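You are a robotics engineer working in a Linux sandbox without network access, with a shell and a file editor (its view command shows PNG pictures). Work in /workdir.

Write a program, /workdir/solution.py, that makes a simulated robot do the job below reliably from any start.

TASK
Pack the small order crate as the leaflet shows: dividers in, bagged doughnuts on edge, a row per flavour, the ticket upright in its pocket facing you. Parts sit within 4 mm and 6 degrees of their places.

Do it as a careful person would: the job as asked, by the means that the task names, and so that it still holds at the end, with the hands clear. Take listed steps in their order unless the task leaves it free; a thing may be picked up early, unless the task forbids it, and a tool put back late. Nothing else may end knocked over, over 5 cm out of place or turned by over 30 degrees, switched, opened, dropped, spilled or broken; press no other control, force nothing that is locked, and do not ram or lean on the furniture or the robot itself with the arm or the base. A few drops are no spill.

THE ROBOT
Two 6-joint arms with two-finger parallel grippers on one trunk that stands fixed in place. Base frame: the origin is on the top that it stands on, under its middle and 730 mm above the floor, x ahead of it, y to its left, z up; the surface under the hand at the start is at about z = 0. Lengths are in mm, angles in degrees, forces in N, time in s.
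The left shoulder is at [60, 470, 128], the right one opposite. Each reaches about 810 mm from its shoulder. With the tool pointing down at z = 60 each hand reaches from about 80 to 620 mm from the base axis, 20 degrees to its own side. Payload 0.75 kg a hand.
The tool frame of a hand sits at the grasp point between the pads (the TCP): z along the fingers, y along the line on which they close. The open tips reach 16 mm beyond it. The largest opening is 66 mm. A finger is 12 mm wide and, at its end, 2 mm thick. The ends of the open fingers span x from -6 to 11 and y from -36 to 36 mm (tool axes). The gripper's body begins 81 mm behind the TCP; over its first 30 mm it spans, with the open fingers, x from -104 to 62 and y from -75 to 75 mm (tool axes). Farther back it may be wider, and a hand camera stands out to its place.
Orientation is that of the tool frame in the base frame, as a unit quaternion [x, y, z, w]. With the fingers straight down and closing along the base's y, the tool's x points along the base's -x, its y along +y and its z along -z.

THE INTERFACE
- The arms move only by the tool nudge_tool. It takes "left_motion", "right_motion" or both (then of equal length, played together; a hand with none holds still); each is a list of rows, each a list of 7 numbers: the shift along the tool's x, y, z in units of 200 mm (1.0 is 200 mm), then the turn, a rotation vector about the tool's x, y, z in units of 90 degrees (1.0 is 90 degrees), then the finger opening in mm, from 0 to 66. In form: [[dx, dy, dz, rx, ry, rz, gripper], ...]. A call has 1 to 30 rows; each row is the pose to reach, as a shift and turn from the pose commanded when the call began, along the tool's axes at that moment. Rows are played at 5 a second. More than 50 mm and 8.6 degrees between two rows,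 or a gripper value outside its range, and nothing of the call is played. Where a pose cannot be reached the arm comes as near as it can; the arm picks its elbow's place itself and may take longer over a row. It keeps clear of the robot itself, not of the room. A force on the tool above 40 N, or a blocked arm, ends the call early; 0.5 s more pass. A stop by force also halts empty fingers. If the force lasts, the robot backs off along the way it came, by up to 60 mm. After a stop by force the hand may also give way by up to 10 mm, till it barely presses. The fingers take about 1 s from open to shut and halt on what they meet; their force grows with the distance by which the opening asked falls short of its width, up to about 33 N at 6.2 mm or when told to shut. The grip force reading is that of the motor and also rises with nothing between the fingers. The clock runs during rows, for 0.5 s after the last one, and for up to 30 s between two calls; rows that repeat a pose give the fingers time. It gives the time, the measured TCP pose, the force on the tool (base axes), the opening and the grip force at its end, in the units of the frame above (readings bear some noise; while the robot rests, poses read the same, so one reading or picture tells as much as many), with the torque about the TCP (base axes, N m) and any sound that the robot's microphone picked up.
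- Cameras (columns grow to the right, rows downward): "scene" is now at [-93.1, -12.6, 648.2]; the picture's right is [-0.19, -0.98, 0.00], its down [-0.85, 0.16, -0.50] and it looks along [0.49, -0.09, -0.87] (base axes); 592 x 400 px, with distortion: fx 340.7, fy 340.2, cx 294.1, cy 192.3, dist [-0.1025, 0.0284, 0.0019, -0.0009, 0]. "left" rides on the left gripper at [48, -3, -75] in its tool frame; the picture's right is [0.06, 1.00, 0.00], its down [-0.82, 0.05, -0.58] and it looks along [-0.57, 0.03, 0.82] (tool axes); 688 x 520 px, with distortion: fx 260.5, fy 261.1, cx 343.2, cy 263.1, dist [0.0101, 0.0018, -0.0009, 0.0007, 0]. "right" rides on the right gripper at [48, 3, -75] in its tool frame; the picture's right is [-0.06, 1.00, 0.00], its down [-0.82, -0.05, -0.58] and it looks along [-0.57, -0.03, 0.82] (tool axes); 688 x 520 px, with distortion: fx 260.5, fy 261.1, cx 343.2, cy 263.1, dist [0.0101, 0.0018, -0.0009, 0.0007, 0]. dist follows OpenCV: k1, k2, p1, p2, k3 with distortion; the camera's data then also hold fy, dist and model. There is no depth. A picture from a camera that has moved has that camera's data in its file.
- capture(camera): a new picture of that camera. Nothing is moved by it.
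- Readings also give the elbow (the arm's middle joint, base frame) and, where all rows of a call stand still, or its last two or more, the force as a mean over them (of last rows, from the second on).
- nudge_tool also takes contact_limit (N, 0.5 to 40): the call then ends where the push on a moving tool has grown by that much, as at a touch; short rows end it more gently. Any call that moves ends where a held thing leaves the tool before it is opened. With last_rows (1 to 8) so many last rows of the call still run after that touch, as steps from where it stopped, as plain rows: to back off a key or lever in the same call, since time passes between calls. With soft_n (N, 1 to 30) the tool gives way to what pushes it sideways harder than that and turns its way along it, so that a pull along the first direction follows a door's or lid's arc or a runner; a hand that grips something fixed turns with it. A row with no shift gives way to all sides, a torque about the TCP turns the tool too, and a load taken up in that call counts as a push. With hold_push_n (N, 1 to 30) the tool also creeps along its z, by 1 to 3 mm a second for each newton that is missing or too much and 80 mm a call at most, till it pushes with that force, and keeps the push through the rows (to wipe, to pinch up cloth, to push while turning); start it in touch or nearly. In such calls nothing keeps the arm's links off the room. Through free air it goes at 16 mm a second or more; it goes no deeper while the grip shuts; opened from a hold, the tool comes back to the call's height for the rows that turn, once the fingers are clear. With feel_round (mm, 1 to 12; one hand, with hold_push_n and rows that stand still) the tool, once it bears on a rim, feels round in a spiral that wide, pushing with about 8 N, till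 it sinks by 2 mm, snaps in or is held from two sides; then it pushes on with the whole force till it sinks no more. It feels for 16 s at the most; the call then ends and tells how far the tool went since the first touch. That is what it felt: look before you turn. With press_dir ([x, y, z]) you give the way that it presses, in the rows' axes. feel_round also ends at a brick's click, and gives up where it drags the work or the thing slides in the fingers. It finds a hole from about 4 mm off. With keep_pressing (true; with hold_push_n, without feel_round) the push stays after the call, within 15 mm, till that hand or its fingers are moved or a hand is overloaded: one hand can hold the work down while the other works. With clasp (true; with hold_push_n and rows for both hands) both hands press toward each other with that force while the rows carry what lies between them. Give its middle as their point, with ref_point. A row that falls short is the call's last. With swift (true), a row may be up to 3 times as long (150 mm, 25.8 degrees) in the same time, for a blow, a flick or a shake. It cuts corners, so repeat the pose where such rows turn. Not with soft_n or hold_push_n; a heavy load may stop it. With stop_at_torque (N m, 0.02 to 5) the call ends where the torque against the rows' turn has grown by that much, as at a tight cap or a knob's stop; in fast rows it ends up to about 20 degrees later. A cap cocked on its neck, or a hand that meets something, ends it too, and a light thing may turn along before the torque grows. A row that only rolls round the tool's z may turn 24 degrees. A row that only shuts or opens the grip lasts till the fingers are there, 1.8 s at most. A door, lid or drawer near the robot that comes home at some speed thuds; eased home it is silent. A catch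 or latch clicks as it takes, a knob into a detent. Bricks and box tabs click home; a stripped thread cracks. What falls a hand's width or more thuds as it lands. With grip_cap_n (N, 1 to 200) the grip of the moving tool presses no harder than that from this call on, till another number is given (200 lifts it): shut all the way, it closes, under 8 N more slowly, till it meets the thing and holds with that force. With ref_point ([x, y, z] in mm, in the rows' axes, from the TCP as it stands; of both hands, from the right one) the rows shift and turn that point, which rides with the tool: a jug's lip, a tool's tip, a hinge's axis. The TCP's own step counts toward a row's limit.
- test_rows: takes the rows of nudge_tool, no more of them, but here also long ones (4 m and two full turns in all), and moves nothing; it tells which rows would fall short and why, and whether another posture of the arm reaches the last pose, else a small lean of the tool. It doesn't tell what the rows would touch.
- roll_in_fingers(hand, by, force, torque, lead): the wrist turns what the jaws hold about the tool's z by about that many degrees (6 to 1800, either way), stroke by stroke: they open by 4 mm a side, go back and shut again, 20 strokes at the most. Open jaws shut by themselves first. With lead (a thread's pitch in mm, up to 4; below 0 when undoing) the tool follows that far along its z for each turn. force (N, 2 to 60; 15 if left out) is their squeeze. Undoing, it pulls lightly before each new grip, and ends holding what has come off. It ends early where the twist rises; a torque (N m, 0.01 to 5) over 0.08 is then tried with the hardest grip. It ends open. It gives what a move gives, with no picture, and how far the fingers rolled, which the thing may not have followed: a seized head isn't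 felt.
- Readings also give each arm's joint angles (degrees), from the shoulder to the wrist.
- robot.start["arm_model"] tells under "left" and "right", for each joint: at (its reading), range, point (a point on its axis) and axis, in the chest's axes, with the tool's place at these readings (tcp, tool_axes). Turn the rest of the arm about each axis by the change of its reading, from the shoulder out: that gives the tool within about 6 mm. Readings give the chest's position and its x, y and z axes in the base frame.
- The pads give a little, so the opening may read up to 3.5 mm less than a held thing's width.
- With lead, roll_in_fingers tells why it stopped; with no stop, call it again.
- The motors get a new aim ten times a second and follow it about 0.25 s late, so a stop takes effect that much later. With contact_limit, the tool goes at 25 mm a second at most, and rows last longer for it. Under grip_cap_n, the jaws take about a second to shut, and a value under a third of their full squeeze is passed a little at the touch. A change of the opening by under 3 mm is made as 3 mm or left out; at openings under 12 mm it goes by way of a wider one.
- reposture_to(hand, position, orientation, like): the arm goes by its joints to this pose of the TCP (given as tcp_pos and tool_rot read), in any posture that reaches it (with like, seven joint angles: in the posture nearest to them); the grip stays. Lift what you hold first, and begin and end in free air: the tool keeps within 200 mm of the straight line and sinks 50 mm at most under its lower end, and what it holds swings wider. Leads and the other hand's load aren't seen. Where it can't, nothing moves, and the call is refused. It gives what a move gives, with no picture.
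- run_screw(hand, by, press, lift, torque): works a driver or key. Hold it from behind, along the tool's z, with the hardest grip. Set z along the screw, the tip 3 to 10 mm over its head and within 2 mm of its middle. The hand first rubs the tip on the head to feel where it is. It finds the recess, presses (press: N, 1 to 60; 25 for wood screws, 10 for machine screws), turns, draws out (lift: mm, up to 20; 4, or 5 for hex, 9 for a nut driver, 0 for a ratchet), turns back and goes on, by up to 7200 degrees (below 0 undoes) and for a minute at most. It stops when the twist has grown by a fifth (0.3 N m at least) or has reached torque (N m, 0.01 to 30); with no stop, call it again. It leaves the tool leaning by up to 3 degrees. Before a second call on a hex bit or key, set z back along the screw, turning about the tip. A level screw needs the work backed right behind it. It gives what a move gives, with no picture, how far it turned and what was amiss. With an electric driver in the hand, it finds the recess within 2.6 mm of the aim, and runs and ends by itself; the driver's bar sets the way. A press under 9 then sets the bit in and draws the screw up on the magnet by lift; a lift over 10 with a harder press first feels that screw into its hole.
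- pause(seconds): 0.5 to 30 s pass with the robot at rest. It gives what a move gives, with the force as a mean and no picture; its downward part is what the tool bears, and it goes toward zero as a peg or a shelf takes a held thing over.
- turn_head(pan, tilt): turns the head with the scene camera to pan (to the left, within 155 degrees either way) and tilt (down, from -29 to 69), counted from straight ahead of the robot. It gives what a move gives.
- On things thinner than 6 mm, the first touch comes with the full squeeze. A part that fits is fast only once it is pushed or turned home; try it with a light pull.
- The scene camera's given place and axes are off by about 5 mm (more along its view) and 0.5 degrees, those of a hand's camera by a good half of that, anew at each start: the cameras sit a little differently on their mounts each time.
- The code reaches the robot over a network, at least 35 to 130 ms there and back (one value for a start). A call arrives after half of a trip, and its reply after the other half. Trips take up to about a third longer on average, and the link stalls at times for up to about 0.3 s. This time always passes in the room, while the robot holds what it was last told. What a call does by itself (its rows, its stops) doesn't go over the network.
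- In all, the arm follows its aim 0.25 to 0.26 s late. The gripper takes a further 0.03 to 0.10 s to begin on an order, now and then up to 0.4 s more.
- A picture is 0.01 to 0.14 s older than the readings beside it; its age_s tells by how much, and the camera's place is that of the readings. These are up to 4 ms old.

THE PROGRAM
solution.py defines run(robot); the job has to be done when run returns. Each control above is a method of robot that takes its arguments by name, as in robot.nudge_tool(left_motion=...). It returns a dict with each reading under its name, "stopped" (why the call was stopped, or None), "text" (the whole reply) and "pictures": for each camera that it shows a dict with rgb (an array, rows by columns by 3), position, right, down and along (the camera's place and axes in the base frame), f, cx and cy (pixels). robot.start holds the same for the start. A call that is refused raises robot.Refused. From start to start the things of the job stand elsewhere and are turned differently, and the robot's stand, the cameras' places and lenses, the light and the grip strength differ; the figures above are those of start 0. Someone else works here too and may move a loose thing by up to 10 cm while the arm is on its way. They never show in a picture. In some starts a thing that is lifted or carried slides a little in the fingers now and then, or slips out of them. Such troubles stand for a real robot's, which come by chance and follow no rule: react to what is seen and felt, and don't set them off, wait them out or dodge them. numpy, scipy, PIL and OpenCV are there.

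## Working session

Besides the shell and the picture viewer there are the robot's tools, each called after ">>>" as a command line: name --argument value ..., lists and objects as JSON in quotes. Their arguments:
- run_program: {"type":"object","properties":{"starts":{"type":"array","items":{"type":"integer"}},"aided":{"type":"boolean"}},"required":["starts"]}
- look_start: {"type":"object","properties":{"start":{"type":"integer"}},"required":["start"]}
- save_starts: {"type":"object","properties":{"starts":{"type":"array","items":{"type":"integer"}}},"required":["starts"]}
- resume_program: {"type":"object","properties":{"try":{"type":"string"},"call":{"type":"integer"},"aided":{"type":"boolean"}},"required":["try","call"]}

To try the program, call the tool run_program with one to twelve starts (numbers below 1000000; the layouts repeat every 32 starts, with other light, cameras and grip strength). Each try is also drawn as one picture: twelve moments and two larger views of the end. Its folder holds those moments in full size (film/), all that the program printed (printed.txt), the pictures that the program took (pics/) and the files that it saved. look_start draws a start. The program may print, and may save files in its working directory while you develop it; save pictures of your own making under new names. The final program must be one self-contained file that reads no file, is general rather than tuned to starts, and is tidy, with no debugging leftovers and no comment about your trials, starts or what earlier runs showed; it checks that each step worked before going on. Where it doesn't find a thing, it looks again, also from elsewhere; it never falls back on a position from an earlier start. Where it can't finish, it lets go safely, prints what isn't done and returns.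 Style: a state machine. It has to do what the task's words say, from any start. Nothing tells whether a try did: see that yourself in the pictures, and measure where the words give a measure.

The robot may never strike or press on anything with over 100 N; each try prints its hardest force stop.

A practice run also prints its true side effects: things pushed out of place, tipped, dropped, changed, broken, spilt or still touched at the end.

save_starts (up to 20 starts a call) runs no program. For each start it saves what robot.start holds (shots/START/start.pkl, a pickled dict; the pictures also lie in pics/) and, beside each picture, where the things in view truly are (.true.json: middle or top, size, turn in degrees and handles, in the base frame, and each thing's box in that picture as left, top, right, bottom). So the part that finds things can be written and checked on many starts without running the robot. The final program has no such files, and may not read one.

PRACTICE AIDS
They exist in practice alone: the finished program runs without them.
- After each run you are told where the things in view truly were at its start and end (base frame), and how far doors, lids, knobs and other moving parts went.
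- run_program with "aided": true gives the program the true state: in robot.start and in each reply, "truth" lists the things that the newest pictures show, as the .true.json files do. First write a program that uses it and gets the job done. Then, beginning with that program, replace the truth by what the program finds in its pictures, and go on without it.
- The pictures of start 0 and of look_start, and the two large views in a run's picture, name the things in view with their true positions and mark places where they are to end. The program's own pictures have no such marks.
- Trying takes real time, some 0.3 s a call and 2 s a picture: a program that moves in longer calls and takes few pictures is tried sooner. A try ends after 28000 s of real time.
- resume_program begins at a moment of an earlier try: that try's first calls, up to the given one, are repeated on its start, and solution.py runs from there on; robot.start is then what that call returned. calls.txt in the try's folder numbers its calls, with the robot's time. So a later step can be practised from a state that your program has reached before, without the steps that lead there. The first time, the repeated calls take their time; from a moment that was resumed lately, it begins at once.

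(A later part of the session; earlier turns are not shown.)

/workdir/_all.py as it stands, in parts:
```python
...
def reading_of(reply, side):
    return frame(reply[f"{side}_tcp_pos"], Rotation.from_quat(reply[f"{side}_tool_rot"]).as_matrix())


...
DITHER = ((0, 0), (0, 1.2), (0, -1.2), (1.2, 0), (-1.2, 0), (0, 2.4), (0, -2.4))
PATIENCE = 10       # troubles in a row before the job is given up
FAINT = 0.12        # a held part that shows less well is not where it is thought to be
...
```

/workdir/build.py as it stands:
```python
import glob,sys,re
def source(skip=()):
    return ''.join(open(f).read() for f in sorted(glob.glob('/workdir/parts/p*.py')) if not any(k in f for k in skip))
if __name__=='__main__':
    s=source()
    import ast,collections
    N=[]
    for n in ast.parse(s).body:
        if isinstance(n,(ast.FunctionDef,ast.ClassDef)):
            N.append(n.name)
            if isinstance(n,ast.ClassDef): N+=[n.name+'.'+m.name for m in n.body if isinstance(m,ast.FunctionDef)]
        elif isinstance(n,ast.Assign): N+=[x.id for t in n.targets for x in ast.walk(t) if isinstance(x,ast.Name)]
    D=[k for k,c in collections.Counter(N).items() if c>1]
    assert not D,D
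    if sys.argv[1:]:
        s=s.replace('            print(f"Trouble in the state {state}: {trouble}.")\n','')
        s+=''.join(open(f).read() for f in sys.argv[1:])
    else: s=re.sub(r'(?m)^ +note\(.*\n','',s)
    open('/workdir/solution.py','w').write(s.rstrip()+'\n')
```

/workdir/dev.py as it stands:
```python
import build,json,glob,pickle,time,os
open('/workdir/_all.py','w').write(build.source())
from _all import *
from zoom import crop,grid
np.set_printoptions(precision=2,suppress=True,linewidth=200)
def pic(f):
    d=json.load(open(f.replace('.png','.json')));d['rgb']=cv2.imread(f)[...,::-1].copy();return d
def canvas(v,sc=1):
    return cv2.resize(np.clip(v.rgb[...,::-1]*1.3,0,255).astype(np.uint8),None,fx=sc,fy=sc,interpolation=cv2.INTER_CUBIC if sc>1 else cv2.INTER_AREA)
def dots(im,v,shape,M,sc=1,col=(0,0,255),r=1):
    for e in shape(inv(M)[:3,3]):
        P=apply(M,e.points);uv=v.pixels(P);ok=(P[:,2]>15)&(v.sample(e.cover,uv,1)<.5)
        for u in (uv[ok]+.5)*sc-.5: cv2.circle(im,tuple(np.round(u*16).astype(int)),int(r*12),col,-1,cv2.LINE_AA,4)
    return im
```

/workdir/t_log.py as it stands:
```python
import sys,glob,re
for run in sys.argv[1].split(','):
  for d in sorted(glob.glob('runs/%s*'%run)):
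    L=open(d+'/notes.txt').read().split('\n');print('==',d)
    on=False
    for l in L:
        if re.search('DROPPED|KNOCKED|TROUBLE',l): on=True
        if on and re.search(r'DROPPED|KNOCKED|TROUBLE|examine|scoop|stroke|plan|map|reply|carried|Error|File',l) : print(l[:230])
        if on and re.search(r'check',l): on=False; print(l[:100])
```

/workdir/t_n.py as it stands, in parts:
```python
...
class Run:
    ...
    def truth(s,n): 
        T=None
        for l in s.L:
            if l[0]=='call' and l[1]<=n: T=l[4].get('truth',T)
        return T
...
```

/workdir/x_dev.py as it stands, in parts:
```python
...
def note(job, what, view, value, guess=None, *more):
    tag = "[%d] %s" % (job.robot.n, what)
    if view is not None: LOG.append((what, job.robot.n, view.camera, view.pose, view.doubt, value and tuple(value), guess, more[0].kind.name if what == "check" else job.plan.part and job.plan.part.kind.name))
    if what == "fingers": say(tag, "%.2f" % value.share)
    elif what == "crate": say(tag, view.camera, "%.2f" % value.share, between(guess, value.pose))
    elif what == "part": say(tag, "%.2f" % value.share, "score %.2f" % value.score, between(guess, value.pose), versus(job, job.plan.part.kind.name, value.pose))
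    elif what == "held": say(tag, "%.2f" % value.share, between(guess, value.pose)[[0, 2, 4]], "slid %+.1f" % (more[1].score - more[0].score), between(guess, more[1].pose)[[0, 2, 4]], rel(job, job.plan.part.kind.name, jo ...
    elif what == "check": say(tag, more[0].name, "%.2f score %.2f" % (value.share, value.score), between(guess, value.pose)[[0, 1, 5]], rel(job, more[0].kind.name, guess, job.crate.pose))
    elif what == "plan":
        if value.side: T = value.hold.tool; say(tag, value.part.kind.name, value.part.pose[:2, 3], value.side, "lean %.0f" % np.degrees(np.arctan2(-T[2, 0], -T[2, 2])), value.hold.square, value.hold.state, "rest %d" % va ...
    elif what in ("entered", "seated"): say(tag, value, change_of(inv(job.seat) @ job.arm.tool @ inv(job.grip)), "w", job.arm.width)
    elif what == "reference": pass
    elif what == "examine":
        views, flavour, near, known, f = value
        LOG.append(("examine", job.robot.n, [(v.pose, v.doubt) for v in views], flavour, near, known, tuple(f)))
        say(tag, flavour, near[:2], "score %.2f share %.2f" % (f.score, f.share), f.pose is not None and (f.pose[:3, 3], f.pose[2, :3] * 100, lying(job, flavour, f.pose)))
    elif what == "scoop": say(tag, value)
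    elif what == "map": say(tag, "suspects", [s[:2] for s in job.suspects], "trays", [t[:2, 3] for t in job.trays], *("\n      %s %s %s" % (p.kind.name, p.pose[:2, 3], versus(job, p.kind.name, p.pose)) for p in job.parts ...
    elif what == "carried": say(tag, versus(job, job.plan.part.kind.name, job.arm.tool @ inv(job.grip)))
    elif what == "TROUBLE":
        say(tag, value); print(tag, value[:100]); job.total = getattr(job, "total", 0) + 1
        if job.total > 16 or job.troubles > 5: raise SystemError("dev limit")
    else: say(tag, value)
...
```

```bash
cd /workdir; python t_log.py 043 | grep -v "reply\|map susp\|not where it was\|check\|carried\|True grasp" | cut -c1-200 | sed 's/array//g; s/true-err.*//; s/share [0-9.]*//; s/  */ /g' | head -130
```

```text
== runs/043_start12
[122] examine strawberry [ 20.8 214.5] score 0.50 (([ 30.3, 189.2, 36.4]), ([-5.7, -3.2, 99.8]), 'TRUE [ 29. 191. 36.] tilt 0 yaw -72.0')
KNOCKED [ 403.5 -206.3 36. ]
[198] examine strawberry [ 410.5 -202. ] score 0.42 (([ 419.8, -208.5, 18.7]), ([-1.6, 99.9, -2.9]), 'TRUE [ 421. -211. 21.] tilt 90 yaw 90.0')
[198] plan strawberry [ 419.8 -208.5] right lean 0 False scoop rest 1 cost 5.3 [ 490. -370.] 
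[206] stroke [-0.8 23.3 36.7 -0.3 -0.2 0.3]
[208] scoop 56.5
[210] scoop 54.2
[226] examine strawberry [ 489.7 -369.4] score 0.45 (([ 492.9, -372.1, 34.6]), ([ 5.6, 0.4, 99.8]), 'TRUE [ 492. -373. 36.] tilt 0 yaw -178.0')
== runs/043_start21
KNOCKED [404.3 232.9 36. ]
[126] examine strawberry [413.6 218.4] score 0.54 (([418.1, 233.2, 17.5]), ([-4.5, 99.9, -1.4]), 'TRUE [424. 227. 21.] tilt 90 yaw 91.0')
[126] plan strawberry [418.1 233.2] left lean 0 False scoop rest 1 cost 4.0 [520. 350.] 
[134] stroke [-0.6 20.6 36.1 0. -0.1 0.2]
[136] scoop 55.6
[138] scoop 53.7
[154] examine strawberry [519.6 350.8] score 0.66 (([521.3, 345.9, 33.3]), ([ 0.2, 1.4, 100. ]), 'TRUE [527. 340. 36.] tilt 0 yaw -180.0')
KNOCKED [ 145.7 -320.7 36. ]
[237] examine strawberry [ 147.8 -259.4] score 0.64 (([ 162.6, -254.4, 35.7]), ([-1.7, 3. , 99.9]), 'TRUE [ 165. -256. 36.] tilt 0 yaw -154.0')
KNOCKED [ 272. -218.8 40. ]
[380] examine pineapple [ 275.2 -212.2] score 0.55 (([ 281.3, -214.4, 32. ]), ([ 0.5, 81.2, 58.4]), 'TRUE [ 284. -217. 33.] tilt 60 yaw -94.0')
[380] plan pineapple [ 281.3 -214.4] right lean 0 False grasp rest 1 cost 2.7 [ 70. -190.] 
[407] examine pineapple [ 68.1 -188.8] score 0.63 (([ 68.7, -188.1, 35.7]), ([ 1.9, -6.5, 99.8]), 'TRUE [ 73. -192. 36.] tilt 0 yaw 179.0')
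KNOCKED [280.9 274. 40. ]
[487] examine pineapple [257.9 269.4] score 0.59 (([261.1, 273.3, 31.4]), ([ 1.2, 87. , 49.3]), 'TRUE [267. 271. 33.] tilt 60 yaw -90.0')
[487] plan pineapple [261.1 273.3] left lean 0 False scoop rest 1 cost 4.5 [460. 350.] 
[495] stroke [-3.9 7.8 26.7 -0.1 -0.8 0.1]
[497] scoop 53.2
[499] scoop 42.1
[516] examine pineapple [462.3 349. ] score 0.68 (([456.4, 348. , 34.5]), ([ 0.4, 1.6, 100. ]), 'TRUE [462. 343. 36.] tilt 0 yaw 0.0')
== runs/043_start23
KNOCKED [ 363.1 -483.8 40. ]
[128] examine strawberry [ 364.4 -468.5] score 0.49 (([ 374.4, -482.4, 31.4]), ([-0.5, 85.6, 51.7]), 'TRUE [ 383. -479. 32.] tilt 62 yaw -86.0')
[128] plan strawberry [ 374.4 -482.4] right lean 0 False scoop rest 1 cost 5.1 [ 430. -700.] 
[137] stroke [ 0.1 6.7 27.7 0.8 0.3 0.1]
[139] scoop 52.4
[141] scoop 41.8
[158] examine strawberry [ 431.2 -700.6] score 0.52 (([ 430.4, -700.6, 36.9]), ([-6. , 1.1, 99.8]), 'TRUE [ 444. -696. 36.] tilt 0 yaw -180.0')
KNOCKED [ 311.1 -571.3 40. ]
[289] examine chocolate [ 300.5 -556.5] score 0.55 (([ 298.1, -571.9, 31.2]), ([-3. , 98.4, 17.7]), 'TRUE [ 309. -570. 32.] tilt 69 yaw -85.0')
[289] plan chocolate [ 298.1 -571.9] right lean 0 False scoop rest 1 cost 4.9 [ 400. -700.] 
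[297] stroke [-2.7 12.8 35.3 -0.4 -0.1 -0.3]
[299] scoop 60.5
[301] scoop 51.7
[317] examine chocolate [ 401. -700.] score 0.59 (([ 400.4, -703. , 36.5]), ([ 3.4, -5. , 99.8]), 'TRUE [ 410. -700. 36.] tilt 0 yaw 0.0')
KNOCKED [ 419.8 -351.3 36. ]
[394] examine pineapple [ 425.7 -370.7] score 0.57 (([ 421.2, -376. , 35.3]), ([ -2.3, 0.1, 100. ]), 'TRUE [ 430. -374. 36.] tilt 0 yaw -165.0')
KNOCKED [ 421.2 -376. 36. ]
[442] examine pineapple [ 422.1 -378.8] score 0.61 (([ 429. , -388.6, 19.7]), ([-1.9, 99.9, -3.6]), 'TRUE [ 437. -386. 21.] tilt 90 yaw -174.0')
[442] plan pineapple [ 429. -388.6] right lean 0 False scoop rest 1 cost 5.1 [ 400. -700.] 
[450] stroke [-4.1 24.2 32.8 -0. -1.7 -0.3]
[452] scoop 55.8
[454] scoop 53.4
[458] TROUBLE set_down: the right arm was stopped (stopped: stopped in row 10 (right hand): the held thing left the tool; the commanded pose is now the measured one)
[474] examine pineapple [ 450.5 -637.1] score 0.62 (([ 470.1, -649.5, 18.2]), ([ 9. , 99.5, -4.9]), 'TRUE [ 480. -646. 21.] tilt 90 yaw -23.0')
[474] plan pineapple [ 470.1 -649.5] right lean 0 False scoop rest 1 cost 5.0 [ 430. -700.] 
[482] stroke [-3.9 21.9 33.4 0.1 -2. -0.2]
[484] scoop 53.0
[486] scoop 53.0
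[502] examine pineapple [ 431.4 -700.6] score 0.57 (([ 429.7, -702.3, 36.5]), ([ 1.7, 5.1, 99.9]), 'TRUE [ 440. -699. 36.] tilt 0 yaw -1.0')
[549] TROUBLE grasp: the fingers landed on the pineapple
[568] examine pineapple [ 192. -517.2] score 0.46 (([ 190. , -516.7, 32.5]), ([-0.8, 3.9, 99.9]), 'TRUE [ 199. -515. 36.] tilt 0 yaw 56.0')
[568] plan pineapple [ 190. -516.7] right lean 30 False grasp rest 1 cost 1.8 [ 70. -190.] 
[571] plan pineapple [ 188.9 -513.1] right lean 10 False grasp rest 1 cost 2.4 [ 70. -190.] 
[583] TROUBLE grasp: the fingers landed on the pineapple
[602] examine pineapple [ 191.8 -516.9] score 0.43 (([ 191.9, -516.2, 32.1]), ([ 2.5, -5.9, 99.8]), 'TRUE [ 199. -515. 36.] tilt 0 yaw 56.0')
[602] plan pineapple [ 191.9 -516.2] right lean -24 False grasp rest 1 cost 2.2 [ 400. -700.] 
[614] TROUBLE grasp: the fingers landed on the pineapple
[673] examine pineapple [ 187.9 -511.2] score 0.44 (([ 190.6, -515.6, 33. ]), ([ -1.2, -1.8, 100. ]), 'TRUE [ 199. -515. 36.] tilt 0 yaw 56.0')
[673] plan pineapple [ 190.6 -515.6] right lean 0 False grasp rest 1 cost 2.3 [ 430. -700.] 
[677] plan pineapple [ 190.2 -514.7] right lean 20 False grasp rest 1 cost 2.6 [ 430. -700.] 
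[690] TROUBLE grasp: the fingers landed on the pineapple
[748] examine pineapple [ 192.5 -517. ] score 0.44 (([ 189.7, -516.8, 32.4]), ([ 2.5, -4.6, 99.9]), 'TRUE [ 199. -515. 36.] tilt 0 yaw 56.0')
[748] plan pineapple [ 189.7 -516.8] right lean 0 False grasp rest 1 cost 2.6 [ 400. -700.] 
[751] plan pineapple [ 189.3 -513.3] right lean 30 False grasp rest 1 cost 3.0 [ 400. -700.] 
== runs/043_start28
KNOCKED [ 358.3 -488.4 40. ]
[129] examine strawberry [ 340.5 -469.3] score 0.52 (([ 338.9, -484.9, 29. ]), ([-0.9, 91. , 41.4]), 'TRUE [ 343. -479. 32.] tilt 64 yaw -85.0')
[129] plan strawberry [ 338.9 -484.9] right lean 0 False scoop rest 1 cost 5.7 [ 550. -610.] 
[137] stroke [-1.8 18.5 35. 0.1 -0.3 0. ]
[139] scoop 60.9
[141] scoop 53.2
[157] examine strawberry [ 549. -610.6] score 0.55 (([ 547.3, -611.9, 37.1]), ([ 6.1, -3.3, 99.8]), 'TRUE [ 550. -605. 36.] tilt 0 yaw 0.0')
KNOCKED [113.1 94.2 36. ]
[210] examine strawberry [75.3 53. ] score 0.66 (([75.5, 50.7, 19. ]), ([-17.8, 98.2, -6. ]), 'TRUE [75. 53. 21.] tilt 90 yaw -59.0')
[210] plan strawberry [75.5 50.7] left lean 110 False drag rest 1 cost 9.1 [175.5 50.7] 
[227] examine strawberry [175.5 50.7] score 0.66 (([171.3, 51.1, 19. ]), ([-13.7, 99. , -3. ]), 'TRUE [170. 54. 21.] tilt 90 yaw -59.0')
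[227] plan strawberry [171.3 51.1] left lean 0 False scoop rest 1 cost 3.8 [160. 20.] 
[235] stroke [-3.2 22.9 31.3 0.5 -2. -0.4]
[237] scoop 56.8
[239] scoop 56.1
[255] examine strawberry [159.5 18.1] score 0.63 (([158.8, 15.2, 35.9]), ([ 4. , -2.9, 99.9]), 'TRUE [157. 17. 36.] tilt 0 yaw 1.0')
KNOCKED [ 162.9 -598.3 36. ]
[307] examine chocolate [ 120.7 -617. ] score 0.54 (([ 112.3, -618.7, 33.5]), ([-2.9, 5.6, 99.8]), 'TRUE [ 120. -616. 36.] tilt 0 yaw -72.0')
KNOCKED [224.2 225.9 36. ]
[359] examine chocolate [233.4 294.3] score 0.12 (([255.1, 299.4, 12.3]), ([ -1.9, 12.8, -99.2]), 'TRUE [173. 145. 21.] tilt 90 yaw 147.0')
[366] examine chocolate [170.1 145.6] score 0.67 (([173.5, 144.7, 20.2]), ([-13.1, 99.1, -3.4]), 'TRUE [173. 145. 21.] tilt 90 yaw 147.0')
[366] plan chocolate [173.5 144.7] left lean 0 False scoop rest 1 cost 3.7 [130. 80.] 
[374] stroke [-1.5 22.4 30.5 0.6 -0.9 -0.2]
[376] scoop 56.8
[378] scoop 56.6
[397] examine chocolate [130.1 82.8] score 0.60 (([132. , 81.9, 35.1]), ([ 4.9, 3.1, 99.8]), 'TRUE [133. 83. 36.] tilt 0 yaw -149.0')
```

```bash
cd /workdir && export OMP_NUM_THREADS=1 OPENBLAS_NUM_THREADS=1 && awk -F'[][]' '$2+0>=530 && $2+0<=549 || $2+0>=568 && $2+0<=583 || $2+0>=748 && $2+0<=775' runs/043_start23/notes.txt | cut -c1-170 | grep -v "^ "; python - <<'E'
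from t_n import *
R=Run('043_start23')
for l in R.L:
    if l[0]=='call' and (540<=l[1]<=549 or 575<=l[1]<=583):
        r=l[4]
        if 'right_tcp_pos' in r:
            t=[t for t in R.truth(l[1]) if 'pineapple' in t['name'] and t['centre'][1]<-480]
            T=reading_of(r,'right')
            print(l[1],l[2],l[3],T[:3,3],T[:3,2],r['right_grip_width'],r['right_ft_force'],(r['stopped'] or '')[:75],[k[:60] for k in r if 'short' in k or 'reach' in k],t and t[0]['centre'])
E
```

```text
[533] crate right 0.79 [-0.   0.4  0.1 -0.   0.  -0.1]
[533] check the far pineapple doughnut 0.56 score 0.55 [ 0.6  0.4 -0.2] true-err [-0.  -1.5 -0.7 -0. ] tilt 0
[533] plan pineapple [ 192.9 -513.3] right lean 30 True grasp rest 1 cost 3.3 the middle pineapple doughnut true-err [-2.   6.   0.   0.2] tilt 0
[535] part 0.49 score 0.49 [-2.2  3.8  0.   0.   0.  -1.2] true-err [-4.2  9.8  0.  -1. ] tilt 0
[536] plan pineapple [ 188.5 -513. ] right lean -12 False grasp rest 1 cost 2.5 [  70. -190.] true-err [-4.2  9.8  0.  -1. ] tilt 0
[539] part 0.60 score 0.57 [-0.4 -1.7  0.   0.   0.   1. ] true-err [-4.7  8.1  0.   0.1] tilt 0
[542] part 0.52 score 0.49 [-0.4  0.6  0.   0.   0.   0.4] true-err [-5.1  8.7  0.   0.5] tilt 0
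[549] TROUBLE grasp: the fingers landed on the pineapple
[568] examine pineapple [ 192.  -517.2] score 0.46 share 0.52 (array([ 190. , -516.7,   32.5]), array([-0.8,  3.9, 99.9]), 'TRUE [ 199. -515.   36.] tilt 0 yaw 56.0')
[568] plan pineapple [ 190.  -516.7] right lean 30 False grasp rest 1 cost 1.8 [  70. -190.] true-err [-6.4  6.6  0.  -0.1] tilt 0
[570] part 0.41 score 0.41 [2.4 2.9 0.  0.  0.  0.4] true-err [-4.   9.4  0.   0.3] tilt 0
[571] plan pineapple [ 188.9 -513.1] right lean 10 False grasp rest 1 cost 2.4 [  70. -190.] true-err [-4.   9.4  0.   0.3] tilt 0
[573] part 0.44 score 0.43 [-0.  -1.9  0.   0.   0.   1.6] true-err [-4.   7.6  0.   1.9] tilt 0
[576] part 0.38 score 0.37 [-0.2 -0.6  0.   0.   0.   0.5] true-err [-4.2  6.9  0.   2.4] tilt 0
[583] TROUBLE grasp: the fingers landed on the pineapple
[748] examine pineapple [ 192.5 -517. ] score 0.44 share 0.50 (array([ 189.7, -516.8,   32.4]), array([ 2.5, -4.6, 99.9]), 'TRUE [ 199. -515.   36.] tilt 0 yaw 56.0')
[748] plan pineapple [ 189.7 -516.8] right lean 0 False grasp rest 1 cost 2.6 [ 400. -700.] true-err [ 6.7 -6.7  0.  -0. ] tilt 0
[750] part 0.48 score 0.46 [-2.6 -2.2  0.   0.   0.   0.1] true-err [ 4.  -9.   0.   0.1] tilt 0
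[751] plan pineapple [ 189.3 -513.3] right lean 30 False grasp rest 1 cost 3.0 [ 400. -700.] true-err [ 4.  -9.   0.   0.1] tilt 0
[753] part 0.41 score 0.41 [ 0.2 -0.2  0.   0.   0.   0.5] true-err [ 4.2 -9.1  0.   0.6] tilt 0
[756] part 0.42 score 0.42 [ 0.  -0.5  0.   0.   0.   0.6] true-err [ 4.3 -9.7  0.   1.2] tilt 0
[761] grasp 43.5
[765] carried true-err [-10.5   6.2   0.6   1.2] tilt 1
[771] plan pineapple [ 400.8 -700.8] right lean 0 True grasp rest 1 cost 0.0 the middle pineapple doughnut true-err [-11.5   5.5   0.    1.7] tilt 0
[773] part 0.58 score 0.57 [ 1.2 -0.3  0.   0.   0.  -1. ] true-err [-10.3   5.2   0.    0.7] tilt 0
541 nudge_tool {} [ 215.9 -519.4  110. ] [-0.34 -0.06 -0.94] 55.8 [-0.2, -0.3, 2.0]  [] [199.0, -515.0, 36.0]
543 nudge_tool {} [ 204.2 -522.9  105.3] [-0.35 -0.07 -0.94] 55.8 [2.0, -0.8, 0.2]  [] [199.0, -515.0, 36.0]
544 nudge_tool {} [ 205.3 -517.6   90.8] [-0.35 -0.06 -0.93] 55.8 [0.6, 0.0, 0.6]  [] [199.0, -515.0, 36.0]
545 nudge_tool {'contact_limit': 12} [ 204.7 -517.3   81.6] [-0.35 -0.06 -0.94] 55.8 [-0.6, -0.1, 2.1]  ['right hand out of reach, approached as far as the arm can'] [199.0, -515.0, 36.0]
546 reposture_to {'hand': 'right', 'position': [207.0298999268221, -517.7846612373704, 84.1120893907015], 'orientation': [-0.49752524054391034, 0.8501178731681277, 0.05854481328267394, -0.16229831046415713], 'like': [-9.4, -17.8, 0.0, 140.7, -6.8, 76.7, -67.5]} [ 204.6 -517.4   81.5] [-0.35 -0.06 -0.94] 55.8 [0.3, 0.1, 0.2]  [] [199.0, -515.0, 36.0]
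547 nudge_tool {'contact_limit': 12} [ 205.6 -516.8   80.3] [-0.34 -0.06 -0.94] 55.8 [0.2, 0.4, 2.7]  ['right hand out of reach, approached as far as the arm can'] [199.0, -515.0, 36.0]
548 reposture_to {'hand': 'right', 'position': [207.95214247909084, -517.2773376486409, 82.82121513632939], 'orientation': [-0.49724301589155184, 0.8506342183961996, 0.056523817585741855, -0.16117030646522454], 'like': [-9.2, -17.7, 0.0, 140.9, -6.8, 76.1, -67.1]} [ 205.6 -516.9   80.2] [-0.34 -0.06 -0.94] 55.8 [-0.5, -0.2, 0.1]  [] [199.0, -515.0, 36.0]
549 nudge_tool {'contact_limit': 12} [ 205.7 -517.1   74.9] [-0.34 -0.06 -0.94] 55.8 [0.4, -0.6, 1.9]  ['right hand out of reach, approached as far as the arm can'] [199.0, -515.0, 36.0]
575 nudge_tool {} [ 210.8 -527.9  112. ] [-0.34 -0.04 -0.94] 55.8 [0.3, -0.6, 2.1]  [] [199.0, -515.0, 36.0]
577 nudge_tool {} [ 199.7 -532.3  106.9] [-0.34 -0.05 -0.94] 55.8 [2.6, -0.7, -0.2]  [] [199.0, -515.0, 36.0]
578 nudge_tool {} [ 200.5 -527.3   93.5] [-0.34 -0.05 -0.94] 55.8 [1.3, -0.5, 1.6]  [] [199.0, -515.0, 36.0]
579 nudge_tool {'contact_limit': 12} [ 202.  -527.2   76.1] [-0.33 -0.04 -0.94] 55.8 [0.7, 0.7, 2.2]  ['right hand out of reach, approached as far as the arm can'] [199.0, -515.0, 36.0]
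580 reposture_to {'hand': 'right', 'position': [204.10661119198912, -527.7494957265451, 78.62996439486744], 'orientation': [0.8448299030301735, 0.5092063689563909, -0.1516697039970799, -0.06298896450739436], 'like': [-13.1, -17.8, 0.0, 141.7, -7.0, 74.6, 107.7]} [ 201.9 -527.1   75.9] [-0.34 -0.04 -0.94] 55.8 [0.9, 0.5, -0.4]  [] [199.0, -515.0, 36.0]
581 nudge_tool {'contact_limit': 12} [ 202.8 -527.4   74.1] [-0.33 -0.05 -0.94] 55.8 [-0.8, 0.7, 1.9]  ['right hand out of reach, approached as far as the arm can'] [199.0, -515.0, 36.0]
582 reposture_to {'hand': 'right', 'position': [204.93704366485105, -527.9549500805335, 76.6397702221903], 'orientation': [0.8447586234268296, 0.5101670359655267, -0.14964860780592207, -0.06097341832230069], 'like': [-13.1, -17.7, 0.0, 142.0, -7.0, 73.9, 107.7]} [ 202.7 -527.4   74.1] [-0.33 -0.05 -0.94] 55.8 [-1.2, 0.6, 0.2]  [] [199.0, -515.0, 36.0]
583 nudge_tool {'contact_limit': 12} [ 203.3 -527.2   72. ] [-0.33 -0.04 -0.94] 55.8 [0.3, 0.4, 1.6]  ['right hand out of reach, approached as far as the arm can'] [199.0, -515.0, 36.0]
```

```bash
cd /workdir && sed -i 's/^PATIENCE = 10 /PATIENCE = 14 /' parts/p8*.py && sed -i 's/job.total > 16 or job.troubles > 5/job.total > 24 or job.troubles > 8/' x_dev.py && python build.py x_dev.py
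```

```text
(no output)
```

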